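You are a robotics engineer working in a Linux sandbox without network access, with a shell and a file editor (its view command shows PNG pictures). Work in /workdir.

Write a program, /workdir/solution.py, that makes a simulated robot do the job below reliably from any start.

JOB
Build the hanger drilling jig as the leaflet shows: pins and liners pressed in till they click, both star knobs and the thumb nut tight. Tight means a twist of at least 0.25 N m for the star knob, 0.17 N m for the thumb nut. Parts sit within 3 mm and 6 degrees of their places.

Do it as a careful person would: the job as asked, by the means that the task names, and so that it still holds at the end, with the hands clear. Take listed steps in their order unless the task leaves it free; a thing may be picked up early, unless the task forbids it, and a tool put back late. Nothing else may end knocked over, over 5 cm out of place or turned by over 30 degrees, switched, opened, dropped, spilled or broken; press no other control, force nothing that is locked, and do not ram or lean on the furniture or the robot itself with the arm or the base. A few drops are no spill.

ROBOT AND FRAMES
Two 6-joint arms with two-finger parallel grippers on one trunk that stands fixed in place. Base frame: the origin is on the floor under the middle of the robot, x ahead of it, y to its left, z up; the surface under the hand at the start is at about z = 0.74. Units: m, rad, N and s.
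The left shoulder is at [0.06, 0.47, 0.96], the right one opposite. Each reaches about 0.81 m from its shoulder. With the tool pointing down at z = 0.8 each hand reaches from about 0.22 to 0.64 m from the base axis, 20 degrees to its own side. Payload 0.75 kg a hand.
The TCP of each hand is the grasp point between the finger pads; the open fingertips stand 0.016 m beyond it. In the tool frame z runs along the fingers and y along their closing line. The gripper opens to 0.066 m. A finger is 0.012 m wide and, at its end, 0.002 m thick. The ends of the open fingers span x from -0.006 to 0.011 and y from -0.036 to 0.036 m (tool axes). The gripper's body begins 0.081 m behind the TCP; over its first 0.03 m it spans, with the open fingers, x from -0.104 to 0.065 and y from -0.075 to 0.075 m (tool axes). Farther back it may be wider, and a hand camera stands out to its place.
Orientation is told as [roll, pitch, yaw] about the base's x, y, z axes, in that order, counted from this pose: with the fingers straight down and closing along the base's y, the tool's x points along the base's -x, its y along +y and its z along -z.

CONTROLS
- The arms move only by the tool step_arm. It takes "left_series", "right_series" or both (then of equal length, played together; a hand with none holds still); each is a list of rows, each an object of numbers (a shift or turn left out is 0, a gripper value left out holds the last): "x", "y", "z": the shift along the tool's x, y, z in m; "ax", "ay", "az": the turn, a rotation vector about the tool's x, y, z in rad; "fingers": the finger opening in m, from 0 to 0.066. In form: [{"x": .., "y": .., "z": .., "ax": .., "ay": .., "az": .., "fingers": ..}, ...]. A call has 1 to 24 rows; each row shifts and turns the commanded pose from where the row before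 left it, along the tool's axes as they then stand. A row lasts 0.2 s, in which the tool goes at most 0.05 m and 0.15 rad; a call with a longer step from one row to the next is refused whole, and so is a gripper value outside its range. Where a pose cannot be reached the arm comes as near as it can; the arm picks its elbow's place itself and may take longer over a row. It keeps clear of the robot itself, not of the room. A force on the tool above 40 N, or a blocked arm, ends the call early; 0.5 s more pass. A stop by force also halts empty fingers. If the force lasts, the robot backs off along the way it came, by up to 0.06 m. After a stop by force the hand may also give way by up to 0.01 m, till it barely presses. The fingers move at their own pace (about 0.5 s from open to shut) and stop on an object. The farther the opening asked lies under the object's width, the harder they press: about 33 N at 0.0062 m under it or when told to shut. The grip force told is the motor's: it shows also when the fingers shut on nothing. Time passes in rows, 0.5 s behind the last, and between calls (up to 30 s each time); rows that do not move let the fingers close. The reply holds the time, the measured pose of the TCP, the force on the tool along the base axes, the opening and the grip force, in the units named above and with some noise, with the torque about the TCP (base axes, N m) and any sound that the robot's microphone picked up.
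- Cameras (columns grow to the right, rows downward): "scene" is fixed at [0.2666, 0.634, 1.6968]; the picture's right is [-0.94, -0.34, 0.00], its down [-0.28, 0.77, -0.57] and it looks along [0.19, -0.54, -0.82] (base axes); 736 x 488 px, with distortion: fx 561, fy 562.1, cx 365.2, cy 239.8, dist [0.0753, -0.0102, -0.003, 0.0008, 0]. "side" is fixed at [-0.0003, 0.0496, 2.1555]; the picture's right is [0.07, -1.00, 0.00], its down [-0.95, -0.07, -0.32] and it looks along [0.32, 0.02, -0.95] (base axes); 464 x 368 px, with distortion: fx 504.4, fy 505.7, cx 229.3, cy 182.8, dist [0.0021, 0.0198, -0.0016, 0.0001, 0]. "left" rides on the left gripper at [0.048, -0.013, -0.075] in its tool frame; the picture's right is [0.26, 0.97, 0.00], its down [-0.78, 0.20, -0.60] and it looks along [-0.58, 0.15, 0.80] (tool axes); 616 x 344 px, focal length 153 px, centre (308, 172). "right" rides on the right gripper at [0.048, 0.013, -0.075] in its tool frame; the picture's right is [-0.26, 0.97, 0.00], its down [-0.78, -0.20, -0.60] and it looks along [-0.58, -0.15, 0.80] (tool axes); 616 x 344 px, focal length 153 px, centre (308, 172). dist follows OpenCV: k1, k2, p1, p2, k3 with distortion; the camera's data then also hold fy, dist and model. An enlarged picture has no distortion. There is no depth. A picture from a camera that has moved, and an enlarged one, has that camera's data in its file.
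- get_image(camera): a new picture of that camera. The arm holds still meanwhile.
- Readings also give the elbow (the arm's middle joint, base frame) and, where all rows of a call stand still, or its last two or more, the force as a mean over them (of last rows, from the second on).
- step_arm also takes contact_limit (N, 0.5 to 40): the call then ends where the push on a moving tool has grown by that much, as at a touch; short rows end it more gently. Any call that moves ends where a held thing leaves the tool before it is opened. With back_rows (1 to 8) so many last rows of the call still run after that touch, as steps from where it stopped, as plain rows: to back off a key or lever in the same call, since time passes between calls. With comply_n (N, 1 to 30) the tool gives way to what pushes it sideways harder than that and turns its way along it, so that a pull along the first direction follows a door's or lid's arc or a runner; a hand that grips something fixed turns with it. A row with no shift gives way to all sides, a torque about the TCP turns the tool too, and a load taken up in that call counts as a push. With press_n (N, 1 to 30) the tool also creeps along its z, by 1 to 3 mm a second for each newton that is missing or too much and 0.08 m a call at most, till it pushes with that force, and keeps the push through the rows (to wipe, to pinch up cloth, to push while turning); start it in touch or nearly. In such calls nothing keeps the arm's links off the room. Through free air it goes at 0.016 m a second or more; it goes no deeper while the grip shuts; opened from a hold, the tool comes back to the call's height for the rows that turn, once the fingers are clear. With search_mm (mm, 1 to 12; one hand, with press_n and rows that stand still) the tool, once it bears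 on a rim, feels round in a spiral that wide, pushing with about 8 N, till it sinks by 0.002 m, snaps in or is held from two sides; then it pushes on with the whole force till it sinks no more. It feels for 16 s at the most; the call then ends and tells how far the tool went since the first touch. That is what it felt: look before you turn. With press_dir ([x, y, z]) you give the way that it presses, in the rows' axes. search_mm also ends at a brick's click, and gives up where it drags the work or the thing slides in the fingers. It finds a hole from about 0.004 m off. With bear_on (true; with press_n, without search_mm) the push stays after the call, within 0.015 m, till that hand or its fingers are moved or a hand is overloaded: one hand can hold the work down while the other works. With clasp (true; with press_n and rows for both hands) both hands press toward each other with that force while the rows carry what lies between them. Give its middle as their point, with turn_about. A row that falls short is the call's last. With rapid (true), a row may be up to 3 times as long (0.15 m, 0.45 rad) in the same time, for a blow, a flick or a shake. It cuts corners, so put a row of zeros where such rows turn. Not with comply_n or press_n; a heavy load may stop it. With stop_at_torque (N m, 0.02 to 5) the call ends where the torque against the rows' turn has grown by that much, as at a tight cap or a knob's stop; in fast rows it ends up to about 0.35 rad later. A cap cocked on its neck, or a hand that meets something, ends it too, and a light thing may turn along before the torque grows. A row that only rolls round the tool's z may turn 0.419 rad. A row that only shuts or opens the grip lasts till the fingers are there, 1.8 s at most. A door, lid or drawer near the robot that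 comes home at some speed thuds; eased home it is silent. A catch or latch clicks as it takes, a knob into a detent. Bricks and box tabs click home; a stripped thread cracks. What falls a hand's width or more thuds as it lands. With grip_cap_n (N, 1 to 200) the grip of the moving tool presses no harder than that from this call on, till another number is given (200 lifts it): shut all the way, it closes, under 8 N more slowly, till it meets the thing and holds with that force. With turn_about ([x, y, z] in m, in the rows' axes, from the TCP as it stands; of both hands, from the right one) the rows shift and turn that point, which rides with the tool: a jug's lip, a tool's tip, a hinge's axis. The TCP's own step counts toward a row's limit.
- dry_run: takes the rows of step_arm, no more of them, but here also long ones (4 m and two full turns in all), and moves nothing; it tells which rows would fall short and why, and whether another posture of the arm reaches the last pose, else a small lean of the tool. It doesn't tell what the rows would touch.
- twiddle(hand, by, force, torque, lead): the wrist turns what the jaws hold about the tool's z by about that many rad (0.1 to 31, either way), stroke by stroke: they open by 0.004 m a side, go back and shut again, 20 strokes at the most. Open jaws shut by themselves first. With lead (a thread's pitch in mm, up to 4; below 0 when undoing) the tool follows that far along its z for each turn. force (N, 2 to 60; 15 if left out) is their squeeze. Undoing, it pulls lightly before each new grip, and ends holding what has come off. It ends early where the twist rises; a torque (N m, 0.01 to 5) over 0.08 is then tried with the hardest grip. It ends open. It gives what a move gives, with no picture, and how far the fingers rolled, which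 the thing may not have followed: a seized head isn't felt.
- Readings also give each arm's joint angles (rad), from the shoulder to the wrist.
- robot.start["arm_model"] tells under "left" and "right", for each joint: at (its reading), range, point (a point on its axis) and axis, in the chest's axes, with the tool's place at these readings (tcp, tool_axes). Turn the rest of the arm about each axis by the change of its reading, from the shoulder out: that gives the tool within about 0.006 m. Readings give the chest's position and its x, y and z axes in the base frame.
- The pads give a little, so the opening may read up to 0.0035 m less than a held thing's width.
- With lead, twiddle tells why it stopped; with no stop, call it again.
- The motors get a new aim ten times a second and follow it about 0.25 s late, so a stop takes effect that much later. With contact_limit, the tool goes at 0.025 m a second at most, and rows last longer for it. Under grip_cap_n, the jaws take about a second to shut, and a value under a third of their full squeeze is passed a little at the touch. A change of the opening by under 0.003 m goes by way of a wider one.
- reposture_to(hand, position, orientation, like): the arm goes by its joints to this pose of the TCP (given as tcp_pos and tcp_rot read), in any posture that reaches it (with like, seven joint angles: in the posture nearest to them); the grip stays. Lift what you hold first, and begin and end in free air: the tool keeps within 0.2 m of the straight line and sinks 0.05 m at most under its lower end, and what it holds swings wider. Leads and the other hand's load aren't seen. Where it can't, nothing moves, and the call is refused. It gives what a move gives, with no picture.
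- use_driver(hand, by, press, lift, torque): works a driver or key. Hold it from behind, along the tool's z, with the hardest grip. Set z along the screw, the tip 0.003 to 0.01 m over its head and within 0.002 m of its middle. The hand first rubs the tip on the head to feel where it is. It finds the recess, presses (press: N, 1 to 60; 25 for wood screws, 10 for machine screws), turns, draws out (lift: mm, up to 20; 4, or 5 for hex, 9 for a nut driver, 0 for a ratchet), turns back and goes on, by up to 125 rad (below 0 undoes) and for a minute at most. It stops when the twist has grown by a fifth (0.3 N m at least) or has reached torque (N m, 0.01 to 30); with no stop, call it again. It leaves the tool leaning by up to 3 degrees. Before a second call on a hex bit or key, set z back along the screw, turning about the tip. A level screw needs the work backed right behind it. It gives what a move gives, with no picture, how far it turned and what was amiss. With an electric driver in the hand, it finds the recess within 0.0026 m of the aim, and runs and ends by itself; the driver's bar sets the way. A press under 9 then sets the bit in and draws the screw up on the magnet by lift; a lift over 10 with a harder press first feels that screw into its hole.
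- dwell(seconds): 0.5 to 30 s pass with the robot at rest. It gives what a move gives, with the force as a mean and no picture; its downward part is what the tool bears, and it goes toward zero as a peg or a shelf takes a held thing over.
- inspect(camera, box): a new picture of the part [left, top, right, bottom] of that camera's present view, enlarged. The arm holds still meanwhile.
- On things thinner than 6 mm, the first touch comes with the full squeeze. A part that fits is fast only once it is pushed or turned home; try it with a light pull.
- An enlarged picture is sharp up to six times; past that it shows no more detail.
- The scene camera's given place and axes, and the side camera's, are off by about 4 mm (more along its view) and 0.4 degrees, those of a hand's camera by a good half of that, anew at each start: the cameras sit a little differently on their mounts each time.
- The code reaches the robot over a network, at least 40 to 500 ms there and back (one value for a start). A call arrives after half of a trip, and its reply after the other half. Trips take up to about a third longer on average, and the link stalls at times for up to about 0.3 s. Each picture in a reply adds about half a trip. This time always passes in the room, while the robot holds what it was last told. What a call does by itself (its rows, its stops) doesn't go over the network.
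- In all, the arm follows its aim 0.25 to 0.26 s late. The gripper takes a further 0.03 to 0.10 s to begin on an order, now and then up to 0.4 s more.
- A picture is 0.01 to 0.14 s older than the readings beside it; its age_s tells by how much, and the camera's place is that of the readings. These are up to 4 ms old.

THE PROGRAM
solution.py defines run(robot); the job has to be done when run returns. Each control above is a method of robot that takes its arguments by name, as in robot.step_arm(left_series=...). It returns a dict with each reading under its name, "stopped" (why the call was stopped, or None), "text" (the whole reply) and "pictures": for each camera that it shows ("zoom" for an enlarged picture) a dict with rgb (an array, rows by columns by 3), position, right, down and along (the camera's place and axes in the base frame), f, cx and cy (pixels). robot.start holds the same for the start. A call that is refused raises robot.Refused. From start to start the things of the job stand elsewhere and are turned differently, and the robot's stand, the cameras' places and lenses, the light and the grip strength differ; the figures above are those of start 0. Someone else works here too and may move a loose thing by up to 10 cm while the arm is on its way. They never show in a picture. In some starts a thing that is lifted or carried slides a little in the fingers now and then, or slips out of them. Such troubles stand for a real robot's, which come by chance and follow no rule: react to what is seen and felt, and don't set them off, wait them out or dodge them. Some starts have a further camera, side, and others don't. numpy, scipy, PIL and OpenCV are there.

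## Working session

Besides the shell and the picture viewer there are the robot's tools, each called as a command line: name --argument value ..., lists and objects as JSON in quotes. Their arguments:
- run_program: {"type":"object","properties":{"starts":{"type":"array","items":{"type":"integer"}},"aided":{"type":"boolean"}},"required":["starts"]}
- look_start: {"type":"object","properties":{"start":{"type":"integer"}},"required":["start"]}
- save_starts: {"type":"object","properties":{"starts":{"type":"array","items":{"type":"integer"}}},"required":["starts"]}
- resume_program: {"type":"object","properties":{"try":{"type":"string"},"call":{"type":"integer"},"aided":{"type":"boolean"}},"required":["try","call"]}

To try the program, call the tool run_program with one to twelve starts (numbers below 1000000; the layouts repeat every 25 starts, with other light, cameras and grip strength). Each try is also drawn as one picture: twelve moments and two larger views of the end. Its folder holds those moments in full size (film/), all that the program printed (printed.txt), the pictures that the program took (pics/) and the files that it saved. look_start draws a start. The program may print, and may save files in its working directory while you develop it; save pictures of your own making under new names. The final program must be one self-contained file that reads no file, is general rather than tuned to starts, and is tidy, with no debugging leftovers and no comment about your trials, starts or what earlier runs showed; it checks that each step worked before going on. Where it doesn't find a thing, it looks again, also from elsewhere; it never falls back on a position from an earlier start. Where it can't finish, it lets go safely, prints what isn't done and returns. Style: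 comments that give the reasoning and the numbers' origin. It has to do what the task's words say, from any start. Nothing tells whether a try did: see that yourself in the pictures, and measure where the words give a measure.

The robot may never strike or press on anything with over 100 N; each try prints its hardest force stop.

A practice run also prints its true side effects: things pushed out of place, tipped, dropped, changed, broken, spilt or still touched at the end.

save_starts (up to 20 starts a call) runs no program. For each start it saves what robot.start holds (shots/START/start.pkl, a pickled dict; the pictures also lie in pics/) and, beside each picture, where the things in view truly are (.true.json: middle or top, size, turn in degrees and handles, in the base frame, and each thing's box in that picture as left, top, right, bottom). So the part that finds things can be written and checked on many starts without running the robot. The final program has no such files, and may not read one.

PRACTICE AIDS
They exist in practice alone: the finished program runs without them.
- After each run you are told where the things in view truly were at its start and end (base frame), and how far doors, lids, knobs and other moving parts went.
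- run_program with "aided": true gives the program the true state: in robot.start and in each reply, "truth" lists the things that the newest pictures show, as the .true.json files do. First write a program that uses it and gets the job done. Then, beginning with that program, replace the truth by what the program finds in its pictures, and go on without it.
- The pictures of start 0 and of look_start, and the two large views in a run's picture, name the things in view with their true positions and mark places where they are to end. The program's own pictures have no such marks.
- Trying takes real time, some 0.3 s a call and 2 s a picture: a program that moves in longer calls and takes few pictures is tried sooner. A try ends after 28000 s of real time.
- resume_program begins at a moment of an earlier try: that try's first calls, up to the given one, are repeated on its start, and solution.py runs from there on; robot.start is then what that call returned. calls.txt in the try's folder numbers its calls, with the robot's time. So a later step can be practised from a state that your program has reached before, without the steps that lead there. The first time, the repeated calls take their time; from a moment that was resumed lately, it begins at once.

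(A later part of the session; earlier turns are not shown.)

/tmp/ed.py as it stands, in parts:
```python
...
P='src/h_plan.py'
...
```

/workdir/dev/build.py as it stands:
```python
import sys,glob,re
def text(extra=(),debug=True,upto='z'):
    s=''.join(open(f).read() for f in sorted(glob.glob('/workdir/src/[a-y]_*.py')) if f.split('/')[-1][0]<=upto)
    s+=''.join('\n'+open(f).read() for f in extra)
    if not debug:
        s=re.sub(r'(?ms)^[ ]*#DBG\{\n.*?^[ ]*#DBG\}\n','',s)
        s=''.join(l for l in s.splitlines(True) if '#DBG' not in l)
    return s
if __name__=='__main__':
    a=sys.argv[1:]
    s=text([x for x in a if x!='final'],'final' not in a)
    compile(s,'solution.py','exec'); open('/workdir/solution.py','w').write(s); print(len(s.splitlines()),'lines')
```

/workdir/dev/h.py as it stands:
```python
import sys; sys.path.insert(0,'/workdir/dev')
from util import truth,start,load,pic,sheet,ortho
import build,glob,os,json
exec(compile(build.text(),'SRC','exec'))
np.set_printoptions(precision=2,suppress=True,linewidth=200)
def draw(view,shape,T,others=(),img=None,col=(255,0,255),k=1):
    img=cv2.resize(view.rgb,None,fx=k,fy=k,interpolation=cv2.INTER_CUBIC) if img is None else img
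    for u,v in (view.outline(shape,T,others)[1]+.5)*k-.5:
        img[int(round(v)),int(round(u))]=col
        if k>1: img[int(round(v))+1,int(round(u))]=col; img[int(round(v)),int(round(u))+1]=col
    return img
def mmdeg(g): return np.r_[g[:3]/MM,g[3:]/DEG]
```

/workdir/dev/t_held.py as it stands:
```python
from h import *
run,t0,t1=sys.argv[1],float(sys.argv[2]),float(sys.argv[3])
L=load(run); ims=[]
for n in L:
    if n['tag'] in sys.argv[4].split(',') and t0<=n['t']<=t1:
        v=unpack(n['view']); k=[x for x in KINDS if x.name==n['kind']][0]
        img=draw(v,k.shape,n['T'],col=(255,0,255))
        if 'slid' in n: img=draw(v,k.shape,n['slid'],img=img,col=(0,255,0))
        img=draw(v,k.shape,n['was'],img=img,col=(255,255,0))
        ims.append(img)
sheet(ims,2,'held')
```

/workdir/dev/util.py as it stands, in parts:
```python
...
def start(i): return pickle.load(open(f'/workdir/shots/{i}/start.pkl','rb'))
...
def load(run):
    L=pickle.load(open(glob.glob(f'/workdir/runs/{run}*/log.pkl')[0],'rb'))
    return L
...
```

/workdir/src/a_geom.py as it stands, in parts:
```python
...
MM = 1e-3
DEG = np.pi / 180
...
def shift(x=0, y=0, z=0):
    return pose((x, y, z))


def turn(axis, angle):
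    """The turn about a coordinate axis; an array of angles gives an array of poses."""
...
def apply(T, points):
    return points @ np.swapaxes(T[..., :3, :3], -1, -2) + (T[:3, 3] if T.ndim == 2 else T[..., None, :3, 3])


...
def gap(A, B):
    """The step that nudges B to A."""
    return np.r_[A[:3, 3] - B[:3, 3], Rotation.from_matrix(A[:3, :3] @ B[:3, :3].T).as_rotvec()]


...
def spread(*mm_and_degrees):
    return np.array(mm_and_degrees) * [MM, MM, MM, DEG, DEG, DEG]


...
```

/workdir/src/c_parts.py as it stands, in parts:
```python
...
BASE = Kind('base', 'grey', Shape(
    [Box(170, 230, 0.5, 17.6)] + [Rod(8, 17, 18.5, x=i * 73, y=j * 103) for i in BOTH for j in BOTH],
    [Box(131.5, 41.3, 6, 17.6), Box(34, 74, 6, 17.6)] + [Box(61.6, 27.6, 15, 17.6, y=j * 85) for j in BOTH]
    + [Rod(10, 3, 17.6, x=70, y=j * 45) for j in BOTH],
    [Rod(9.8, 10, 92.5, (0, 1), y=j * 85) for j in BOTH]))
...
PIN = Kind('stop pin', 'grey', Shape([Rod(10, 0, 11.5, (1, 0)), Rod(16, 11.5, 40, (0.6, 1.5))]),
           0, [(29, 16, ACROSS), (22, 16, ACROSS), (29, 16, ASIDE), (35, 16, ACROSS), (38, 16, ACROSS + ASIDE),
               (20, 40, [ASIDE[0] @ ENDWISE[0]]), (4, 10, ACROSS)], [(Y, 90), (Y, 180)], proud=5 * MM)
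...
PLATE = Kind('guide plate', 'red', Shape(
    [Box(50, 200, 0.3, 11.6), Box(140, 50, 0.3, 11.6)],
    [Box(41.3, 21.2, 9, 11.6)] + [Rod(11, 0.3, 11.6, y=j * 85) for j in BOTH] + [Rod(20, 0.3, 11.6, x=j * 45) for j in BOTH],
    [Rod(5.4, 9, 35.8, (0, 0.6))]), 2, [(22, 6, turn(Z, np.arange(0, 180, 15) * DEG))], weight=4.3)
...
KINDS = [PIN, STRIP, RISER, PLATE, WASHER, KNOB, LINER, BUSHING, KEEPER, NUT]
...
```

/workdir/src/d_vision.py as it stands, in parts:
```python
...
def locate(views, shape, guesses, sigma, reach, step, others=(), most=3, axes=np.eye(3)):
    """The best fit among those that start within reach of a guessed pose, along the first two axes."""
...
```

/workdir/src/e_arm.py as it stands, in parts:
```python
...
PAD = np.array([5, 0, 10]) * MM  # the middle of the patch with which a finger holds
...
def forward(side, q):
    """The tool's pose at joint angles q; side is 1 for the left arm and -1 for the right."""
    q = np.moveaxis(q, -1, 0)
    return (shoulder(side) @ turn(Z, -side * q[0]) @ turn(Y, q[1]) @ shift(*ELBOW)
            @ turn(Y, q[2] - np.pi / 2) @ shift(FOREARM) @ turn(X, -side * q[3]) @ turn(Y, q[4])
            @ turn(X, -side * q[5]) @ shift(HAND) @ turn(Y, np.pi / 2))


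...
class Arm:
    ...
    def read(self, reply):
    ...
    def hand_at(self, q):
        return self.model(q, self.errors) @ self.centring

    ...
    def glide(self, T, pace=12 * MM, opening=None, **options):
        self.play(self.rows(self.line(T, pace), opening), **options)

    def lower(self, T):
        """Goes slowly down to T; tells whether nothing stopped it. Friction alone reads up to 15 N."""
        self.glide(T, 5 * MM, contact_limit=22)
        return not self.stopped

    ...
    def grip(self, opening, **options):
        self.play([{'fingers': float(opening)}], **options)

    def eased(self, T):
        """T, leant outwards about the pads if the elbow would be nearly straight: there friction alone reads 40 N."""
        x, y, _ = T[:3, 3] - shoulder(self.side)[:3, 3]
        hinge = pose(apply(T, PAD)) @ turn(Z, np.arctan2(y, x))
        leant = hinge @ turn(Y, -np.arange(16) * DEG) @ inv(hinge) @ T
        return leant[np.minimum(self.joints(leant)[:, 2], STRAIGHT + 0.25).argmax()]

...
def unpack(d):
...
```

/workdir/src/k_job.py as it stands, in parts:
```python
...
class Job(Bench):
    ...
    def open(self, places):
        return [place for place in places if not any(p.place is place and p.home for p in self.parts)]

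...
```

```bash
cd /workdir && cat src/e_arm.py
```

```text
# ---------------------------------------------------------------- the arms

# Link lengths and joint limits from robot.start['arm_model']; its third joint is a dummy.
ELBOW, FOREARM, HAND = (0.05955, 0, 0.3), 0.3, 0.1997
UPPER_ARM, STRAIGHT = norm(ELBOW), np.arctan2(ELBOW[0], ELBOW[2])
LIMITS = np.array([[-3.05, -1.81, STRAIGHT, -3.05, -1.83, -3.05], [3.05, 1.22, 3.10, 3.05, 2.19, 3.05]])
STIFFNESS = np.array([43, 265, 227, 10, 37, 10])  # N m a radian, from the forces read in test pushes
FULL_OPENING = 0.066
PAD = np.array([5, 0, 10]) * MM  # the middle of the patch with which a finger holds


def shoulder(side):
    return shift(0.06, 0.47 * side, 0.96)


def forward(side, q):
    """The tool's pose at joint angles q; side is 1 for the left arm and -1 for the right."""
    q = np.moveaxis(q, -1, 0)
    return (shoulder(side) @ turn(Z, -side * q[0]) @ turn(Y, q[1]) @ shift(*ELBOW)
            @ turn(Y, q[2] - np.pi / 2) @ shift(FOREARM) @ turn(X, -side * q[3]) @ turn(Y, q[4])
            @ turn(X, -side * q[5]) @ shift(HAND) @ turn(Y, np.pi / 2))


def backward(side, T, like=None):
    """Joint angles for T. Beyond reach the elbow is straight.

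    Of the wrist's two postures it takes the one nearer to like, or else the one bent downwards
    unless that rolls the forearm almost over.
    """
    x, y, z = np.moveaxis(T[..., :3, 3] - HAND * T[..., :3, 2] - shoulder(side)[:3, 3], -1, 0)
    bend = np.arccos(np.clip((x * x + y * y + z * z - UPPER_ARM ** 2 - FOREARM ** 2) / (2 * UPPER_ARM * FOREARM), -1, 1))
    swing = np.arctan2(y, x)
    raised = np.arctan2(np.hypot(x, y), z) - np.arctan2(FOREARM * np.sin(bend), UPPER_ARM + FOREARM * np.cos(bend))
    M = turn(Y, np.pi / 2 - raised - bend) @ turn(Z, -swing) @ T @ turn(Y, -np.pi / 2)
    roll, pitch = -side * np.arctan2(M[..., 1, 0], -M[..., 2, 0]), np.arccos(M[..., 0, 0].clip(-1, 1))
    twist = -side * np.arctan2(M[..., 0, 1], M[..., 0, 2])
    flip = np.abs(roll) > 2.2 if like is None else np.abs(wrap(roll - like[3])) > np.pi / 2
    return np.stack([-side * swing, raised - STRAIGHT, bend + STRAIGHT, wrap(roll + np.pi * flip),
                     np.where(flip, -pitch, pitch), wrap(twist + np.pi * flip)], -1)


def lever(q):
    """How far out from the shoulder the wrist is."""
    return UPPER_ARM * np.sin(q[..., 1] + STRAIGHT) + FOREARM * np.sin(q[..., 1] + q[..., 2])


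class Mishap(Exception):
    """A step has not gone as planned, and is to be tried anew."""


class Arm:
    # What the readings leave out, and about how large it is: each joint's zero (6), the shoulder's
    # pose relative to the jig (6), the camera's seat on the hand (6) and the links' bending (3).
    DOUBT = np.r_[[0.05] * 6, spread(8, 8, 4, 0.3, 0.35, 0.5), spread(2.5, 2.5, 2.5, 0.25, 0.25, 0.25), [0.01] * 3]

    def __init__(self, robot, name):
        self.robot, self.name, self.side = robot, name, 1 if name == 'left' else -1
        self.errors, self.sightings, self.tone = np.zeros(len(self.DOUBT)), [], None  # tone: the table's, to its camera
        self.clicked, self.part, self.held = False, None, None  # held: the part's pose in the tool's frame
        self.middles, self.centring = [], np.eye(4)
        self.read(robot.start)
        self.command = forward(self.side, self.q)
        self.wide = View(robot.start['pictures'][name])
        self.seat = inv(self.command) @ self.wide.T

    def read(self, reply):
        own = {key[len(self.name) + 1:]: value for key, value in reply.items() if key.startswith(self.name)}
        T = pose(own['tcp_pos'], Rotation.from_euler('xyz', own['tcp_rot']).as_matrix()) @ DOWN
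        self.q = backward(self.side, T, np.delete(own['joint angles'], 2))
        self.opening, self.stopped, self.text = own['width'], reply['stopped'], reply['text']
        # A catch snaps as it takes, and pops if the part comes out again.
        for sound in re.findall('snap|click|pop', ''.join(re.findall('(?m)^heard.*', self.text))):
            self.clicked = sound != 'pop'
        self.force, self.torque = np.array(own['contact_force']), np.array(own['ft_torque'])
        self.reply = reply  #DBG
        CLOCK[0] = reply['time_s']  #DBG

    # -- the calibrated model

    def bending(self, q, errors):
        """Each joint's error: its zero, and a part that grows with the weight on it."""
        load = np.stack([lever(q) - 0.45, np.sin(q[..., 1] + q[..., 2]) - 0.8,
                         np.sin(q[..., 1] + q[..., 2] + q[..., 4]) - 0.4], -1)
        return errors[:6] + load * errors[18:] @ np.eye(6)[[1, 2, 4]]

    def stand(self, errors):
        return nudge(shoulder(self.side), errors[6:12]) @ inv(shoulder(self.side))

    def model(self, q, errors):
        return self.stand(errors) @ forward(self.side, q + self.bending(q, errors))

    def joints(self, T, like=None):
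        """The angles that the arm reads when the tool truly is at T."""
        q = backward(self.side, inv(self.stand(self.errors)) @ T @ inv(self.centring), like)
        return q - self.bending(q - self.errors[:6], self.errors)

    def hand_at(self, q):
        return self.model(q, self.errors) @ self.centring

    @property
    def hand(self):
        return self.hand_at(self.q)

    @property
    def mount(self):
        return inv(self.centring) @ nudge(self.seat, self.errors[12:18])

    def calibrate(self, view, known, fit):
        """Adds a sighting of a thing whose pose is known, and refits the model to all sightings."""
        # However sharp the picture, the model itself is good to 0.3 mm and 0.1 degrees only.
        doubt = inv(fit.weight) + np.diag(spread(0.3, 0.3, 0.3, 0.1, 0.1, 0.1) ** 2)
        self.sightings.append((view.q, inv(view.T) @ fit.T, known, inv(np.linalg.cholesky(doubt))))
        q, seen, true, whiten = map(np.array, zip(*self.sightings))

        def misfit(scaled):
            errors = scaled * self.DOUBT
            T = self.model(q, errors) @ nudge(self.seat, errors[12:18]) @ seen
            turned = Rotation.from_matrix((T @ inv(true))[:, :3, :3]).as_rotvec()
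            return np.r_[(whiten @ np.c_[(T - true)[:, :3, 3], turned][..., None]).ravel(), scaled]

        result = least_squares(misfit, self.errors / self.DOUBT, loss='soft_l1', f_scale=3)
        self.errors = result.x * self.DOUBT
        self.misfit = misfit(result.x)[:-len(self.DOUBT)].reshape(-1, 6)  #DBG

    def centre(self, aside):
        """Takes note that the middle between the fingers was seen that far aside.

        The calibration places the camera well, but leaves the fingers up to 2 mm in doubt.
        """
        self.middles.append(self.centring[Y, 3] + aside)
        self.centring = shift(y=np.median(self.middles))

    # -- the hand camera

    def rest(self):
        """The arm creeps on after a move, and a picture is older than the pose that comes with it."""
        self.read(self.robot.dwell(seconds=0.5))

    def look(self, point, radius):
        """An enlarged picture of what lies within radius of the point."""
        self.rest()
        self.wide.T = self.hand @ self.mount
        return self.view(self.wide.pixel(point + radius * np.vstack([np.eye(3), -np.eye(3)])))

    def view(self, pixels):
        view = enlarge(self.robot, self.name, self.wide.size, pixels)
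        view.q = backward(self.side, view.T @ inv(self.seat), self.q)
        view.T = self.hand_at(view.q) @ self.mount
        view.blockers = [(finger_shapes(self.opening), inv(self.mount))]
        return view

    # -- moving

    def aim(self, q, heading, push=(0, 0, 0)):
        """The command that brings the joints to q, each coming along its heading, and there exerts push (N).

        Measured in free air: each joint comes to rest sag below its command, and friction stops it
        a further band short of that.
        """
        sag = np.array([0, 0.041 * lever(q), 0.011, -0.001, 0.001, 0])
        band = np.array([0.004, 0.0265 * lever(q) + 0.001, 0.010, 0.003, 0.003, 0.006])
        pads = apply(forward(self.side, q + 1e-5 * np.eye(7, 6)), PAD[None])[:, 0]
        torques = (pads[:6] - pads[6]) / 1e-5 @ np.add(push, [0, 0, self.part.kind.weight if self.part else 0])
        lead = band * np.clip(heading / [0.0005, 0.001, 0.001, 0.002, 0.002, 0.004], -1, 1)
        return np.clip(q - sag + lead + torques / STIFFNESS, *LIMITS)

    def swing(self, q, extra=0, high=False):
        """Goes by the joints to q. A long swing may overshoot, so with high it aims as if from below."""
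        aim = self.aim(q, np.where([0, high, 0, 0, 0, 0], -1, q - self.q)) + extra
        was = self.q  #DBG
        T = forward(self.side, aim)
        rpy = Rotation.from_matrix((T @ DOWN)[:3, :3]).as_euler('xyz')
        try:
            self.read(self.robot.reposture_to(hand=self.name, position=T[:3, 3].tolist(), orientation=rpy.tolist(),
                                              like=np.insert(aim, 2, 0).tolist()))
        except self.robot.Refused as refusal:
            if np.abs(q - self.q).max() < 0.6:
                raise Mishap(f'the {self.name} arm refused a move ({refusal})') from refusal
            say('  halved')  #DBG
            # It will not turn a held thing by about half a circle in one go.
            self.swing((self.q + q) / 2, high=True)
            return self.swing(q, extra, high)
        self.command = None if self.stopped else T
        note('swing', arm=self.name, was=was, want=q, aim=aim, got=self.q, force=self.force, torque=self.torque)  #DBG
        tell(self)  #DBG
        self.check()

    def check(self, touch_is_fine=False):
        if self.part and (self.opening < 2.5 * MM or 'left the tool' in (self.stopped or '')):
            part, self.part = self.part, None
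            part.T, part.lost = self.hand @ self.held, True
            raise Mishap(f'the {part.kind.name} slipped out')
        if self.stopped and not (touch_is_fine and ('as much as was asked' in self.stopped or 'torque' in self.stopped)):
            raise Mishap(f'the {self.name} arm was stopped ({self.stopped})')

    def rows(self, aims, opening=None, rapid=False):
        """Rows for step_arm through these commands, within its limits of 0.05 m and 0.15 rad a row."""
        if self.command is None:
            self.swing(self.q)
        rows = []
        for aim in aims:
            start, step = self.command, gap(forward(self.side, aim), self.command)
            n = int(max(norm(step[:3]) / 0.045, norm(step[3:]) / 0.145) / (3 if rapid else 1)) + 1
            for k in range(n):
                T = nudge(start, step * (k + 1) / n)
                row = dict(zip(('x', 'y', 'z', 'ax', 'ay', 'az'), gap(inv(self.command) @ T, np.eye(4)).tolist()))
                rows.append(row if opening is None else {**row, 'fingers': float(opening)})
                self.command = T
        return rows

    def play(self, rows, **options):
        for k in range(0, len(rows), 24):
            self.read(self.robot.step_arm(**{self.name + '_series': rows[k:k + 24]}, **options))
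            tell(self)  #DBG
            if self.stopped or 'out of reach' in self.text:
                self.command = None
                break
        self.check('contact_limit' in options or 'stop_at_torque' in options)

    def aims(self, poses, was, push=(0, 0, 0)):
        aims = []
        for T in poses:
            q = self.joints(T, was)
            aims.append(self.aim(q, q - was, push))
            was = q
        return aims

    def line(self, T, pace):
        """The commands for going straight to T, by pace a row."""
        return self.aims(between(self.hand, T, pace), self.q)

    def glide(self, T, pace=12 * MM, opening=None, **options):
        self.play(self.rows(self.line(T, pace), opening), **options)

    def lower(self, T):
        """Goes slowly down to T; tells whether nothing stopped it. Friction alone reads up to 15 N."""
        self.glide(T, 5 * MM, contact_limit=22)
        return not self.stopped

    def settle(self, T, within=MM, tries=3):
        """Corrects the pose till the pads, or the held part's foot, are that near sideways; height matters less.

        Every move ends with a scatter of about 0.7 mm, so much less than a millimetre is not to be had.
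        """
        q, extra, before = self.joints(T, self.q), 0, 0
        point = self.held if self.part else pose(PAD)
        for _ in range(tries):
            off = gap(T @ point, self.hand @ point)
            if norm(off[:2]) < within and abs(off[2]) < 1.5 * within and norm(off[3:]) < 20 * within:
                break
            # A joint that stays short on the same side needs more than the usual push.
            short = q - self.q
            extra, before = np.where(short * before > 0, extra + short / 2, 0), short
            self.swing(q, extra)
        note('settle', tries=_, off=gap(T, self.hand))  #DBG

    def grip(self, opening, **options):
        self.play([{'fingers': float(opening)}], **options)

    def eased(self, T):
        """T, leant outwards about the pads if the elbow would be nearly straight: there friction alone reads 40 N."""
        x, y, _ = T[:3, 3] - shoulder(self.side)[:3, 3]
        hinge = pose(apply(T, PAD)) @ turn(Z, np.arctan2(y, x))
        leant = hinge @ turn(Y, -np.arange(16) * DEG) @ inv(hinge) @ T
        return leant[np.minimum(self.joints(leant)[:, 2], STRAIGHT + 0.25).argmax()]

    def off(self, goal):
        """How far the held part is from the goal."""
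        return gap(self.hand @ self.held, goal)

    def tool(self, goal, height=0):
        """The tool's pose that has the held part that high over the goal."""
        return shift(z=height) @ goal @ inv(self.held)


def enlarge(robot, camera, size, pixels):
    """The least enlargement, six times at most, of a camera's picture that holds these pixels."""
    low, high = pixels.min(0).clip(0, size), pixels.max(0).clip(0, size)
    span = size * max(((high - low) / size).max(), 1 / 6)
    corner = np.clip((low + high - span) / 2, 0, size - span)
    box = np.rint(np.r_[corner, corner + span]).astype(int).tolist()
    return View(robot.inspect(camera=camera, box=box)['pictures']['zoom'])
#DBG{

CLOCK, LOG, BEGAN = [0], [], time.time()
np.set_printoptions(precision=1, suppress=True, linewidth=200)
SAID = []
def say(*words): SAID.append(' '.join(map(str, ('%6.1f' % CLOCK[0], *words))))
def tell(arm):
    lines = [l for l in arm.text.splitlines() if not l.startswith(('left_', 'right_', 'chest', 'time_s', 'left joints', 'right joints', 'stops so far', 'stopped in'))]
    if lines or arm.stopped: say('   >>', arm.stopped, lines)
def note(tag, **data): LOG.append(dict(tag=tag, t=CLOCK[0], **data))
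def mmdeg(g): return np.r_[g[:3] / MM, g[3:] / DEG]
def pack(view):
    return dict(jpg=cv2.imencode('.jpg', view.rgb, [cv2.IMWRITE_JPEG_QUALITY, 97, cv2.IMWRITE_JPEG_SAMPLING_FACTOR, cv2.IMWRITE_JPEG_SAMPLING_FACTOR_444])[1], T=view.T, f=view.f, centre=view.centre, q=getattr(view, 'q', None),
                blockers=[([(m.planes) for m, _ in s.members] if isinstance(s, Group) else None, T) for s, T in view.blockers])
def unpack(d):
    v = View(dict(rgb=cv2.imdecode(d['jpg'], 1), f=d['f'], cx=d['centre'][0] + .5, cy=d['centre'][1] + .5, position=d['T'][:3, 3], right=d['T'][:3, 0], down=d['T'][:3, 1], along=d['T'][:3, 2]))
    v.q = d['q']
    for planes, T in d['blockers']:
        if planes is None: continue
        members = []
        for p in planes:
            c = Convex.__new__(Convex); c.planes = p; members.append((c, np.eye(4)))
        v.blockers.append((Group(members), T))
    return v
def dump(): pickle.dump(LOG, open('log.pkl', 'wb')); open('say.txt', 'w').write('\n'.join(SAID) + '\n'); print('sim', round(CLOCK[0]), 'real', round(time.time() - BEGAN))
#DBG}
#DBG{
def show(arm, goal, tag=''):
    say('   ', tag, mmdeg(arm.off(goal)), 'F', arm.force, 'M', arm.torque * 10, 'w %.1f' % (arm.opening / MM))
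#DBG}
```

```bash
cd /workdir && cp -r src src_bak5 && sed -n 60,187p src/d_vision.py && cat dev/x11.py dev/fake.py | head -60
```

```text
        for aside in (-1.5, 0, 1.5):
            at = (uv + aside * normals[:, ::-1] * [1, -1])[:, None] + steps[:, None] * normals[:, None]
            line = line + cv2.remap(self.log, at.astype(np.float32), None, cv2.INTER_LINEAR,
                                    borderMode=cv2.BORDER_REPLICATE) / 3
        change = (line[:, 2:] - line[:, :-2]) / 2
        grey = change.mean(-1)
        # Changes of colour count double: shadows make none.
        g = np.sqrt(grey ** 2 + 4 * ((change - grey[..., None]) ** 2).sum(-1))
        a, b, c = g[:, :-2], g[:, 1:-1], g[:, 2:]
        known = cv2.remap(self.known, np.float32(uv[:, None] + steps[2:-2, None] * normals[:, None]), None, cv2.INTER_NEAREST)
        peak = (b > a) & (b >= c) & (known >> direction(normals)[:, None] & 1 == 0)
        offset = steps[2:-2] + np.where(peak, (a - c) / (2 * (a - 2 * b + c) - 1e-9), 0)
        return peak * b ** 2 / (b ** 2 + FAINT ** 2), offset

    def explain(self, shapes):
        """Keeps the edges of things that are known, to within a millimetre, from counting for others."""
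        self.maps, self.known = {}, 0 * self.known
        points, uv, normals = self.outline(Group(shapes), np.eye(4)) if shapes else ((), (), ())
        for k in range(8 if len(points) else 0):
            drawn = np.zeros_like(self.known)
            drawn[tuple(np.rint(uv[(direction(normals) - k + 1) % 8 < 3]).astype(int).T[::-1])] = 1 << k
            self.known |= cv2.dilate(drawn, disc(3 + 2 * MM * self.f / np.median(norm(points - self.T[:3, 3], axis=1))))

    def edge_maps(self, cell):
        """Edge strength in eight directions, pooled over cells of that many pixels."""
        if cell not in self.maps:
            mix = np.float32([[1 / 3, 1 / 3, 1 / 3], [1.41, -1.41, 0], [0.82, 0.82, -1.63]])
            gx, gy = (cv2.Sobel(self.log, -1, *order, scale=1 / 8) @ mix.T for order in ((1, 0), (0, 1)))
            u, v = (gx * gx - gy * gy).sum(-1), 2 * (gx * gy).sum(-1)
            strength, double_angle = np.hypot(u, v), np.arctan2(v, u)
            strength /= strength + FAINT ** 2
            maps = []
            for k in range(8):
                e = strength * np.maximum(np.cos(double_angle - k * np.pi / 4), 0) ** 2
                e = cv2.blur(e * (self.known >> k & 1 == 0), (2, 2))
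                e = cv2.dilate(e, np.ones((cell | 1, cell | 1), np.uint8))[cell // 2::cell, cell // 2::cell]
                maps.append(np.pad(cv2.GaussianBlur(e, (0, 0), 0.6), 1))
            self.maps[cell] = np.array(maps)
        return self.maps[cell]

    def agreement(self, uv, normals, cell):
        """The pooled edge strength at these pixels; nothing outside the picture."""
        maps = self.edge_maps(cell)
        u, v = np.moveaxis(np.clip(uv / cell + 1, 0, np.array(maps.shape[:0:-1]) - 1).astype(int), -1, 0)
        return maps[direction(normals), v, u]


FAINT = 0.025  # an edge of this slope, in log brightness a pixel, counts half: about twice the grain


class Fit:
    """Draws a shape's outline onto the edges in the views, starting at T.

    sigma tells how far it may lie from prior (or T), along the given axes. score is the share of
    the outline that ends on an edge, and weight the inverse covariance of the pose.
    """

    def __init__(self, views, shape, T, sigma, others=(), reaches=(12, 6, 4), prior=None, axes=np.eye(3)):
        prior = T if prior is None else prior
        frame = np.kron(np.eye(2), axes)
        belief = frame @ np.diag(sigma ** -2) @ frame.T
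        self.T, self.score, self.weight, self.count = T, 0, belief, 0
        for reach in reaches:
            seen = [(view, *view.outline(shape, self.T, others)) for view in views]
            seen = [(view.slopes(points, normals, self.T[:3, 3]), *view.edges_across(uv, normals, reach))
                    for view, points, uv, normals in seen if len(points) >= 12]
            if not seen:
                return
            slopes, strength, offset = map(np.vstack, zip(*seen))
            step, strayed = np.zeros(6), gap(self.T, prior)
            # Each point is drawn to all edges near it at first, and in the end only to the nearest.
            for blur in np.geomspace(reach / 2, max(reach / 10, 0.8), 8):
                miss = offset - (slopes @ step)[:, None]
                pull = strength * np.exp(-miss ** 2 / (2 * blur ** 2))
                total = pull.sum(1)
                # Neighbouring points share their errors, so four count as one.
                weighted = slopes.T * (total / (total + 0.3) / blur ** 2 / 4)
                self.weight = weighted @ slopes + belief
                force = weighted @ ((pull * miss).sum(1) / (total + 1e-9)) - belief @ (step + strayed)
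                step = step + np.linalg.solve(self.weight, force)
            self.T = nudge(self.T, step)
        miss = offset - (slopes @ step)[:, None]
        self.score, self.count = (strength * np.exp(-miss ** 2 / (2 * 1.2 ** 2))).max(1).mean(), len(miss)

    @property
    def support(self):
        """How many points lie on edges, beyond the third that would by chance."""
        return (self.score - 0.3) * self.count


def sweep(views, shape, T, shifts, coarse, others=()):
    """How well the outline agrees with the edges for each shift of T, to within coarse metres."""
    total, count = np.zeros(len(shifts)), 0
    for view in views:
        points, _, normals = view.outline(shape, T, others)
        if len(points) >= 12:
            cell = int(np.clip(coarse * view.f / norm(points.mean(0) - view.T[:3, 3]), 2, 8))
            every = len(points) // 150 + 1
            points, normals = points[::every], normals[::every]
            total += view.agreement(view.pixel(points + shifts[:, None]), normals, cell).sum(1)
            count += len(points)
    return total / max(count, 1)


def peaks(scores, shifts, apart, most):
    """The indices of the best scores whose shifts lie apart."""
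    scores, found = scores.copy(), []
    while len(found) < most and scores.max(initial=0) > 0:
        found.append(scores.argmax())
        scores[norm(shifts - shifts[found[-1]], axis=1) < apart] = 0
    return found


def level_shifts(reach, step):
    steps = np.arange(-reach, reach + step / 2, step)
    return grid(steps, steps, [0]).reshape(-1, 3)


def locate(views, shape, guesses, sigma, reach, step, others=(), most=3, axes=np.eye(3)):
    """The best fit among those that start within reach of a guessed pose, along the first two axes."""
    shifts, starts = level_shifts(reach, step) @ axes.T, []
    for T in guesses:
        scores = sweep(views, shape, T, shifts, step, others)
        starts += [(scores[k], shift(*shifts[k]) @ T) for k in peaks(scores, shifts, 2.5 * step, most)]
    starts = [start for _, start in sorted(starts, key=lambda s: -s[0])[:most]] or guesses[:1]
    wide = int(np.clip(2 * step * views[0].f / norm(starts[0][:3, 3] - views[0].T[:3, 3]), 6, 24))
    return max((Fit(views, shape, start, sigma, others, (wide, wide // 2 + 2, 4), axes=axes) for start in starts),
               key=lambda fit: fit.score)
def truly(arm, kind, goal, fresh=False):
    if fresh and arm.robot.start.get('truth'): arm.robot.get_image(camera=arm.name)
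    th = [t for t in arm.robot.last.get('truth', []) if NAMES.get(t['name']) is kind]
    if th:
        t = min(th, key=lambda t: norm(np.array(t['centre']) - goal[:3, 3])); say('   truth', t['centre'], t['yaw'], t['tilt'])
class Spy:
    def __init__(self, robot): self.robot, self.start, self.Refused, self.last, self.n = robot, robot.start, robot.Refused, {}, 0
    def __getattr__(self, name):
        def call(**kw):
            self.n += 1
            if CLOCK[0] > 1900: raise SystemError('dev time cap')
            r = getattr(self.robot, name)(**kw)
            if r.get('truth'): self.last = r; note('truth', things=r['truth'])
            return r
        return call
_run = run
def run(robot):
    try: _run(Spy(robot))
    except SystemError as e: print(e)
    finally: dump()
NAMES = {'stop pin': PIN, 'thick washer': WASHER, 'brass liner': LINER, 'drill bushing': BUSHING, 'thumb nut': NUT,
         'star knob': KNOB, 'keeper bar': KEEPER, 'riser block': RISER, 'backing strip': STRIP, 'guide plate': PLATE}
def true_pose(t, yaw=None):
    k = NAMES[t['name']]
    yaw = t['yaw'] + 90 * (k.ways == 2) - 90 * (k.ways == 5) if yaw is None else yaw
    return pose(t['centre']) @ turn(Z, yaw * DEG) @ turn(Y, t['tilt'] * DEG) @ shift(*-k.middle)
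```

```bash
cd /workdir && awk '$2+0>195 || 1' runs/041_start319/calls.txt | sed -n 1,3p | cut -c1-300; grep -n "20[2-9]\.[0-9] s\|21[0-2]\.[0-9] s" runs/041_start319/calls.txt | cut -c1-260 | head -20; cat dev/replay.py | head -70
```

```text
1 2.4 s reposture_to
2 4.4 s reposture_to
3 4.5 s inspect
131:131 202.5 s dwell
132:132 202.6 s inspect
133:133 204.5 s step_arm
134:134 205.3 s reposture_to
135:135 206.1 s reposture_to
136:136 208.2 s step_arm
137:137 209.5 s step_arm
138:138 210.3 s reposture_to
139:139 211.3 s step_arm
140:140 212.4 s reposture_to
from off import *
ALL={k.name:k for k in KINDS+[RACK]}
_cache={}
def opening(run):
    if run not in _cache:
        _cache.clear()
        L=pickle.load(open('/workdir/runs/%s/log.pkl'%run,'rb'))
        S=[e for e in L if e['tag']=='survey']; V=[]; tones_=[]
        for s in S:
            far=[unpack(d) for d in s['views']]; tones_.append(table_tone(far))
            V+=[paint(v,tones_[-1]) for v in [unpack(d) for d in s['cal']]+far]
        _cache[run]=L,S,Volume(V),tones_
    return _cache[run]
def truth_at(L,t):
    """latest truth of each thing, by the lists that show all of a kind"""
    best={}
    for e in L:
        if e['t']>t: break
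        if e['tag']=='truth':
            for n in {x['name'] for x in e['things']}:
                xs=[x for x in e['things'] if x['name']==n]
                if n in NAMES and len(xs)>=len(best.get(n,[])): best[n]=xs
    return best
def scene(run,t):
    """the job just before the first local search after t; and that search's log entries"""
    L,S,overview,tones_=opening(run)
    r=types.SimpleNamespace(start=start(0)); r.start.setdefault('stopped',None); r.start.setdefault('text','')
    job=Job(r)
    for arm,s,tone in zip(job.arms,S,tones_): arm.errors,arm.tone=s['errors'],tone
    base=Part(BASE,S[0]['base']); job.fixtures.append(base); job.explained.add(base.skin); job.overview=overview
    last=None; arm=None
    for i,e in enumerate(L):
        if e['tag']=='travel': arm=e['arm']
        if e['tag'] in('local','resurvey','identify'): e['arm']=arm
    for i,e in enumerate(L):
        tag=e['tag']
        if tag=='admit':
            p=Part(ALL[e['kind']],e['T']); (job.parts if p.kind in KINDS else job.fixtures).append(p); job.explained.add(p.skin)
        if tag=='pick':
            last=min((p for p in job.parts if p.kind.name==e['kind'] and not p.place),key=lambda p:norm(p.T[:3,3]-e['was'][:3,3])); last.T=e['was'] if norm(e['T'][:3,3]-e['was'][:3,3])>.005 else e['T']
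        if tag=='held': last.T=shift(z=TABLE-apply(e['T'],last.kind.shape.points)[:,2].min())@e['T']
        if tag=='check':
            pl=min((pl for pl in PLACES if pl.kind.name==e['kind']),key=lambda pl:norm(job.goal(pl)[:3,3]-e['T'][:3,3]))
            p=next((p for p in job.parts if p.place is pl),last); p.T,p.place,p.home=e['T'],pl,True
        if tag=='local':
            job.parts.remove(last)
            if e['t']>=t: break
    job.clutter=overview.clutter(job.explained)
    kind=ALL[e['kind']]
    for k in KINDS:
        for _ in range(job.missing(k)-(k is kind)): job.parts.append(Part(k,shift(0.9,-0.7,TABLE)))
    later=[]
    for x in L[i:]:
        if x['tag'] in('pick','dropped') or x['tag']=='local' and later: break
        if x['tag'] in('local','resurvey','identify'): later.append(x)
    tr=truth_at(L,later[-1]['t']+1)
    first=truth_at(L,[x for x in L if x['tag']=='pick'][0]['t']-3)
    adm=[Part(ALL[x['kind']],x['T']) for x in L if x['tag']=='admit'][:17]
    offs=[min((p.middle-np.array(x['centre']) for p in adm if p.kind is NAMES[n]),key=norm) for n in first for x in first[n]]
    job.off=np.median(offs,0)*[1,1,0]; job.truth=tr; job.sought=kind; job.where=e['T']
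    return job,later
def views_of(job,e):
    arm=job.arms[e['arm']=='right']; V=[unpack(d) for d in e['views']]
    if e['tag']!='resurvey': return [paint(v,arm.tone) for v in V]
    return [paint(v,job.arms[int(v.T[1,3]<0)].tone if k<20 else arm.tone) for k,v in enumerate(V)]
def true_of(job):
    """true entry of the sought part: the one of its kind that no known part explains"""
    xs=[x for n in job.truth if NAMES[n] is job.sought for x in job.truth[n]]
    x=max(xs,key=lambda x:min([norm(p.middle-job.off-x['centre']) for p in job.parts if p.kind is job.sought]+[9]))
    return np.array(x['centre'])+job.off,x['tilt']
```

```bash
cd /workdir/dev && cat > t_chk.py <<'E'
from h import *
import glob,os
for run in sorted(glob.glob('/workdir/runs/04[01]_*')):
    L=load(os.path.basename(run)); c=0
    for i,n in enumerate(L):
        if n['tag']=='check' and n['kind'] in('stop pin','liner'):
            k=[x for x in KINDS if x.name==n['kind']][0]; T=n['was']; v=unpack(n['view'])
            S=[e for e in L if e['tag']=='survey']; others=[(BASE.shape,S[0]['base'])] if k is PIN else [(PLATE.shape,T@inv(shift(45*MM*np.sign(T[0,3]-S[0]['base'][0,3]),0,-.4*MM)))] 
            if k is PIN: others=[(BASE.shape,T@inv(shift(70*MM,45*MM*np.sign(T[1,3]-S[0]['base'][1,3]),6.2*MM)))]
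            else: others=[]
            st=[shift(z=h*MM)@T for h in (0,2.6,5.5,9)]
            a=locate([v],k.shape,st,spread(.5,.5,2,1,1,1),0,MM,others,most=6)
            st2=st+[shift(z=5.5*MM)@T@turn(Z,d*DEG)@turn(Y,3*DEG) for d in range(0,360,60)]
            b=locate([v],k.shape,st2,spread(.5,.5,2,1,1,1),0,MM,others,most=10)
            c+=1
            if c>7: continue
            f=lambda F:'z %4.1f tilt %.1f s %.2f'%(gap(F.T,T)[2]/MM,np.arccos(min(1,(inv(T)@F.T)[2,2]))/DEG,F.score)
            if a.score<.6 or abs(gap(a.T,b.T)[2])>MM: print(run[-3:],round(n['t']),n['kind'],'|',f(a),'|',f(b))
E
OMP_NUM_THREADS=1 python3 t_chk.py
```

```text
303 397 stop pin | z -0.4 tilt 0.7 s 0.52 | z  1.9 tilt 3.4 s 0.75
313 376 stop pin | z -0.1 tilt 1.5 s 0.51 | z -0.1 tilt 1.5 s 0.51
314 242 stop pin | z  0.8 tilt 1.3 s 0.58 | z  0.8 tilt 1.3 s 0.58
316 272 stop pin | z -0.6 tilt 1.9 s 0.60 | z -0.6 tilt 1.9 s 0.60
318 410 stop pin | z  5.8 tilt 2.2 s 0.57 | z  4.5 tilt 4.8 s 0.71
319 332 stop pin | z  7.4 tilt 3.1 s 0.80 | z  6.4 tilt 3.5 s 0.81
319 336 stop pin | z  4.9 tilt 0.9 s 0.20 | z  5.3 tilt 3.9 s 0.63
319 379 stop pin | z  5.4 tilt 0.4 s 0.18 | z  5.3 tilt 3.8 s 0.63
319 424 stop pin | z  5.5 tilt 0.3 s 0.18 | z  5.3 tilt 3.8 s 0.63
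319 468 stop pin | z  8.9 tilt 0.5 s 0.17 | z  5.2 tilt 3.9 s 0.63
319 514 stop pin | z  5.7 tilt 0.6 s 0.19 | z  5.3 tilt 3.8 s 0.63
328 408 stop pin | z  0.0 tilt 0.0 s 0.00 | z  0.0 tilt 0.0 s 0.00
353 343 stop pin | z -5.7 tilt 1.2 s 0.55 | z  1.5 tilt 3.0 s 0.68
353 733 stop pin | z  4.9 tilt 0.5 s 0.31 | z  4.5 tilt 3.7 s 0.72
353 737 stop pin | z  6.1 tilt 1.0 s 0.25 | z  4.6 tilt 3.8 s 0.68
353 780 stop pin | z  2.7 tilt 0.9 s 0.24 | z  4.5 tilt 3.4 s 0.67
353 824 stop pin | z  2.4 tilt 0.8 s 0.22 | z  4.5 tilt 3.5 s 0.66
353 866 stop pin | z  2.6 tilt 0.7 s 0.24 | z  4.6 tilt 3.5 s 0.66
353 910 stop pin | z  2.5 tilt 0.7 s 0.24 | z  4.6 tilt 3.5 s 0.67
```

```bash
cd /workdir/dev && cat > t_dn.py <<'E'
from replay import *
run,t0,t1=sys.argv[1],float(sys.argv[2]),float(sys.argv[3])
L=load(run); S=[e for e in L if e['tag']=='survey']
r=types.SimpleNamespace(start=start(0)); r.start.setdefault('stopped',None); r.start.setdefault('text','')
job=Job(r)
for arm,s in zip(job.arms,S): arm.errors=s['errors']
print('base',S[0]['base'][:3,3]*1e3)
for e in L:
    if t0<=e['t']<=t1:
        if e['tag']=='pick': P=e['T']; print(e['t'],'part',P[:3,3]*1e3,P[2,2])
        if e['tag']=='swing':
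            arm=job.arms[e['arm']=='right']
            for nm in('was','got'):
                H=arm.hand_at(e[nm]); print(round(e['t'],1),nm,'pad',apply(H,PAD)*1e3,'z',np.round(H[:3,2]*100),'x',np.round(H[:3,0]*100),'y',np.round(H[:3,1]*100),'F',e['force'])
E
OMP_NUM_THREADS=1 python3 t_dn.py 041_start319 202 211;  grep -n "fingers came" -B3 -A3 ../runs/041_start312/say.txt | cut -c1-170; grep -n "not down" -B14 -A3 ../runs/041_start312/say.txt | cut -c1-170
```

```text
base [520.65  17.04 740.  ]
202.5 part [623.31 -13.83 740.27] 0.9999821245508191
205.3 was pad [622.2  -14.83 788.53] z [ 64.  30. -71.] x [64. 30. 70.] y [ 43. -90.   0.] F [15.9 15.6 -5.3]
205.3 got pad [621.38 -13.66 788.18] z [ 63.  31. -71.] x [64. 30. 70.] y [ 43. -90.  -0.] F [15.9 15.6 -5.3]
206.1 was pad [621.38 -13.66 788.18] z [ 63.  31. -71.] x [64. 30. 70.] y [ 43. -90.  -0.] F [10.7 10.6 -6. ]
206.1 got pad [621.67 -14.22 789.71] z [ 63.  31. -71.] x [64. 30. 70.] y [ 43. -90.  -0.] F [10.7 10.6 -6. ]
210.3 was pad [623.28 -13.76 782.82] z [ 64.  30. -71.] x [64. 30. 70.] y [ 43. -90.  -0.] F [-1.4 -1.7 -0.3]
210.3 got pad [623.25 -13.63 782.85] z [ 64.  30. -71.] x [64. 30. 71.] y [ 43. -90.  -0.] F [-1.4 -1.7 -0.3]
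295-1093.5 MOVE bushing right cost 6.8 
296-1098.8 pick bushing right lean 30 q [ 0.3  1.1  0.6 -0.1  0.9  0.1] seen [-0.4 -0.3 -0.2 -0.   0.   0.2] 0.62
297-1104.8    >> stopped in row 3 (right hand): the force on the tool changed by as much as was asked; the commanded pose now lies on the row's line, as far along as the 
298:1104.8 MISHAP the fingers came down on something
299-1120.1 displaced []
300-1133.2 identify ushing [ 719. -271.  758.] ushing 1.0:0.70 ushing -1.0:0.32
301-1133.2 MOVE bushing right cost 7.5 
316-1177.7   place cost 1.4
317-1182.4   centring [1.2 1.3 0.9]
318-1182.4   held [ 0.5 -0.4  0.8  0.3  0.2  0.4] 0.83 133 or [ 0.6 -0.5  0.9  0.6  0.9  0.6] 0.83 opening 19.5
319-1182.4   holder [ 0.1  0.1 -0.   0.  -0.  -0. ] 0.89 111
320-1188.7     peck [0. 0.] from [ 0.2 -0.3 30.2] [ 0.6 -0.5 25.3 -0.1 -0.5 -0.2] F [ 4.1  7.2 12.6] M [-3.2  2.3 -0.7] w 19.5
321-1192.8     peck [-0.5  0.8] from [-0.1  0.7 28.3] [ 1.5  1.5 25.8  0.4 -0.9  0.1] F [ 5.7  8.  11.5] M [-1.8  1.5  0.1] w 19.5
322-1197.9     peck [-1.2 -0.2] from [-2.  -0.1 29.1] [-1.  -1.2 20.3 -0.3  0.   0.2] F [0.4 0.4 6.1] M [-2.   1.2  0.2] w 19.5
323-1199.6     down [ 1.5 -0.8 19.4 -0.2 -0.9 -0.2] F [-9.3 -7.8 19.6] M [-4.7  3.  -1.6] w 19.5
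324-1204.7     wriggled [-0.8 -2.4  1.7 -0.4  0.6 -0.5] F [ 8.8 10.9  0.3] M [-0.2  1.  -0.6] w 19.5
325-1206.1     down [-0.  -1.3 -1.5 -0.2 -0.1 -0.1] F [4.2 5.1 8.4] M [-0.8 -0.4 -0.1] w 19.5
326-1210.3     jiggled [-1.4 -1.8 -1.8  1.   1.3 -0.9] F [-0.8 -1.6  2.1] M [ 0.9  0.7 -0.5] w 19.5
327-1213.5   holder [ 0.1  0.   0.1  0.  -0.  -0. ] 0.75 251
328-1213.5   CHECK [ 0.1 -0.3  2.2  0.7  0.2 -0.1] 0.77 175
329-1213.5    truth [0.52, -0.031, 0.824] -90.0 0
330:1213.5 MISHAP the keeper bar is not down in its place
331-1229.8 displaced []
332-1270.7 identify er bar [517. -31. 824.] er bar 1.0:0.47 er bar -0.0:0.37
333-1329.3 displaced []
```

```bash
cd /workdir/dev && OMP_NUM_THREADS=1 python3 t_held.py 041_start319 200 204 pick
```

```text
(no output)
```

View /workdir/pics/held.png

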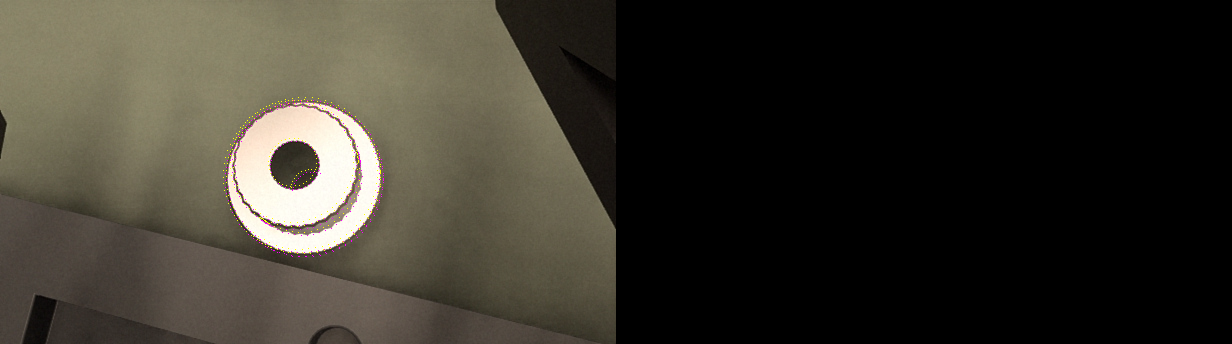

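```bash
cd /workdir && sed -n 333,345p runs/041_start312/say.txt | cut -c1-170; cd dev;  OMP_NUM_THREADS=1 python3 t_dn.py 041_start312 1098 1108 | cut -c1-150; grep -c "" ../runs/041_start312/say.txt; grep -h "fingers came" ../runs/0[34]*/say.txt | wc -l
```

```text
1329.3 displaced []
1350.2 identify er bar [516. -33. 824.] er bar 1.0:0.67 er bar -1.0:0.43
1350.2 MOVE thumb nut right cost 4.3 
1367.5 pick thumb nut right lean 25 q [ 0.3  0.8  1.1 -0.5  1.1  1.6] seen [-0.  -0.7 -1.1 -0.1 -0.  -0.8] 0.65
1372.0   gripped 23.1 33.3 off [-0.7  0.  -1.  -0.   0.1  0. ]
1373.3   place cost 0.8
1378.0   centring [1.3 0.9 0.9]
1378.0   held [-1.7 -0.2  1.2 -0.2 -0.3  0.2] 0.81 141 or [-2.  -0.3  1.9 -0.4 -0.6  0.3] 0.83 opening 23.1
1378.0   holder [-0.4  0.2  0.4 -0.1  0.  -0.2] 0.79 148
1378.0   room [-90.  18.]
1383.8     set [-1.1 -0.1  3.8  0.1  0.1 -0.2] F [8.8 6.4 8.4] M [-2.4  2.5 -0.6] w 23.1
1387.4     turned [  0.7  -0.4   3.7   0.2   0.8 -90.2] F [-10.2 -15.8   0.4] M [ 3.2 -0.7  1.8] w 23.1
1388.6     pulled [  0.4  -0.3   3.8   0.    1.4 -90. ] F [ 8.3  7.8 -6.1] M [-1.3  0.4  0. ] w 23.1
base [516.48 -32.15 740.  ]
1098.8 part [ 718.37 -271.53  739.83] 0.9999862855626822
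1101.5 was pad [ 717.24 -274.99  787.94] z [ 49.  12. -87.] x [-84. -22. -50.] y [-25.  97.  -0.] F [-21.4  -6.4   2. ]
1101.5 got pad [ 718.04 -274.06  789.26] z [ 48.  12. -87.] x [-84. -21. -50.] y [-25.  97.   0.] F [-21.4  -6.4   2. ]
1102.4 was pad [ 718.04 -274.06  789.26] z [ 48.  12. -87.] x [-84. -21. -50.] y [-25.  97.   0.] F [23.5  7.2 -5.3]
1102.4 got pad [ 718.25 -273.85  790.06] z [ 49.  13. -86.] x [-84. -22. -50.] y [-25.  97.  -0.] F [23.5  7.2 -5.3]
1106.5 was pad [ 711.53 -276.29  767.84] z [ 46.  11. -88.] x [-85. -23. -47.] y [-26.  97.  -1.] F [11.4  3.  -0.9]
1106.5 got pad [ 712.3  -276.53  767.73] z [ 46.  11. -88.] x [-85. -23. -48.] y [-26.  97.  -1.] F [11.4  3.  -0.9]
385
4
```

```bash
cd /workdir/dev && cat > mk19.py <<'E'
from h import *
L=load('041_start319'); S=[e for e in L if e['tag']=='survey']
sw=[e for e in L if e['tag']=='swing' and 206<e['t']<206.2][0]
open('/workdir/dev/x19.py','w').write('''
def run(robot):
    arm = Arm.__new__(Arm); arm.robot, arm.name, arm.side = robot, 'right', -1
    arm.errors = np.array(%s); arm.clicked, arm.part, arm.held, arm.middles, arm.centring = False, None, None, [], np.eye(4)
    arm.read(robot.start); arm.command = forward(-1, np.array(%s))
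    def snap(tag):
        r = robot.get_image(camera='right'); arm.read(r)
        print(tag, 'pad', apply(arm.hand, PAD) * 1e3, 'w', arm.opening, 'F', arm.force, [(t['centre'], t['tilt']) for t in r['truth'] if 'bush' in t['name']])
        cv2.imwrite('r_%%s.png' %% tag, r['pictures']['right']['rgb'][..., ::-1])
    snap('a')
    tool = shift(*(np.array([0.6233, -0.0138, 0.7728]) - apply(arm.hand, PAD))) @ arm.hand
    print(arm.lower(tool), arm.text[:300], 'pad', apply(arm.hand, PAD) * 1e3, arm.force)
    snap('b')
    r = robot.inspect(camera='scene', box=[340, 200, 540, 332]); cv2.imwrite('r_s.png', r['pictures']['zoom']['rgb'][..., ::-1])
    arm.grip(arm.opening + 4 * MM); snap('c')
    arm.glide(arm.eased(shift(z=15 * MM) @ arm.hand)); snap('d')
''' % (S[1]['errors'].tolist(), sw['aim'].tolist()))
E
OMP_NUM_THREADS=1 python3 mk19.py && cd .. && python3 dev/build.py dev/x19.py
```

```text
2262 lines
```

resume_program --try "041_start319" --call 135 --aided true

```text
start 319: the program crashed; ended at 206 s after 1 calls; force stops 0; side effects: none; picture: runs/042_start319/film.png
truly, at the start (base frame, m): backing strip middle [0.342, 0.112, 0.746], turned 6.0 degrees; guide plate middle [0.486, 0.267, 0.758], turned -178.0 degrees; riser block middle [0.337, 0.352, 0.764], turned 25.0 degrees; thick washer middle [0.329, -0.325, 0.744], turned 159.0 degrees; drill bushing middle [0.623, -0.011, 0.758], turned 114.0 degrees; riser block middle [0.297, 0.269, 0.764], turned -101.0 degrees; thick washer middle [0.322, -0.048, 0.744], turned 163.0 degrees; drill bushing middle [0.343, -0.136, 0.758], turned -163.0 degrees; keeper bar middle [0.275, 0.163, 0.751], turned -149.0 degrees; stop pin middle [0.477, -0.329, 0.76], turned 112.0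 degrees; star knob middle [0.666, -0.344, 0.754], turned -153.0 degrees; brass liner middle [0.534, -0.292, 0.75], turned -175.0 degrees; stop pin middle [0.415, -0.035, 0.76], turned 133.0 degrees; star knob middle [0.333, -0.244, 0.754], turned -28.0 degrees; brass liner middle [0.352, 0.004, 0.75], turned -26.0 degrees; thumb nut middle [0.405, -0.248, 0.749], turned 101.0 degrees
truly, at the end (base frame, m): backing strip middle [0.342, 0.112, 0.746], turned 6.0 degrees; guide plate middle [0.486, 0.267, 0.758], turned -178.0 degrees; riser block middle [0.337, 0.352, 0.764], turned 25.0 degrees; thick washer middle [0.329, -0.325, 0.744], turned 159.0 degrees; drill bushing middle [0.665, 0.033, 0.756], turned -151.0 degrees; riser block middle [0.297, 0.269, 0.764], turned -101.0 degrees; thick washer middle [0.322, -0.048, 0.744], turned 163.0 degrees; drill bushing middle [0.343, -0.136, 0.758], turned -163.0 degrees; keeper bar middle [0.275, 0.163, 0.751], turned -149.0 degrees; stop pin middle [0.477, -0.329, 0.76], turned 112.0 degrees; star knob middle [0.666, -0.344, 0.754], turned -153.0 degrees; brass liner middle [0.534, -0.292, 0.75], turned -175.0 degrees; stop pin middle [0.415, -0.035, 0.76], turned 133.0 degrees; star knob middle [0.333, -0.244, 0.754], turned -28.0 degrees; brass liner middle [0.352, 0.004, 0.75], turned -26.0 degrees; thumb nut middle [0.405, -0.248, 0.749], turned 101.0 degrees
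Traceback (most recent call last):
  File "solution.py", line 2256, in run
    snap('a')
    ~~~~^^^^^
  File "solution.py", line 2253, in snap
    r = robot.get_image(camera='right'); arm.read(r)
                                         ~~~~~~~~^^^
  File "solution.py", line 650, in read
    T = pose(own['tcp_pos'], Rotation.from_euler('xyz', own['tcp_rot']).as_matrix()) @ DOWN
             ~~~^^^^^^^^^^^
KeyError: 'tcp_pos'
```

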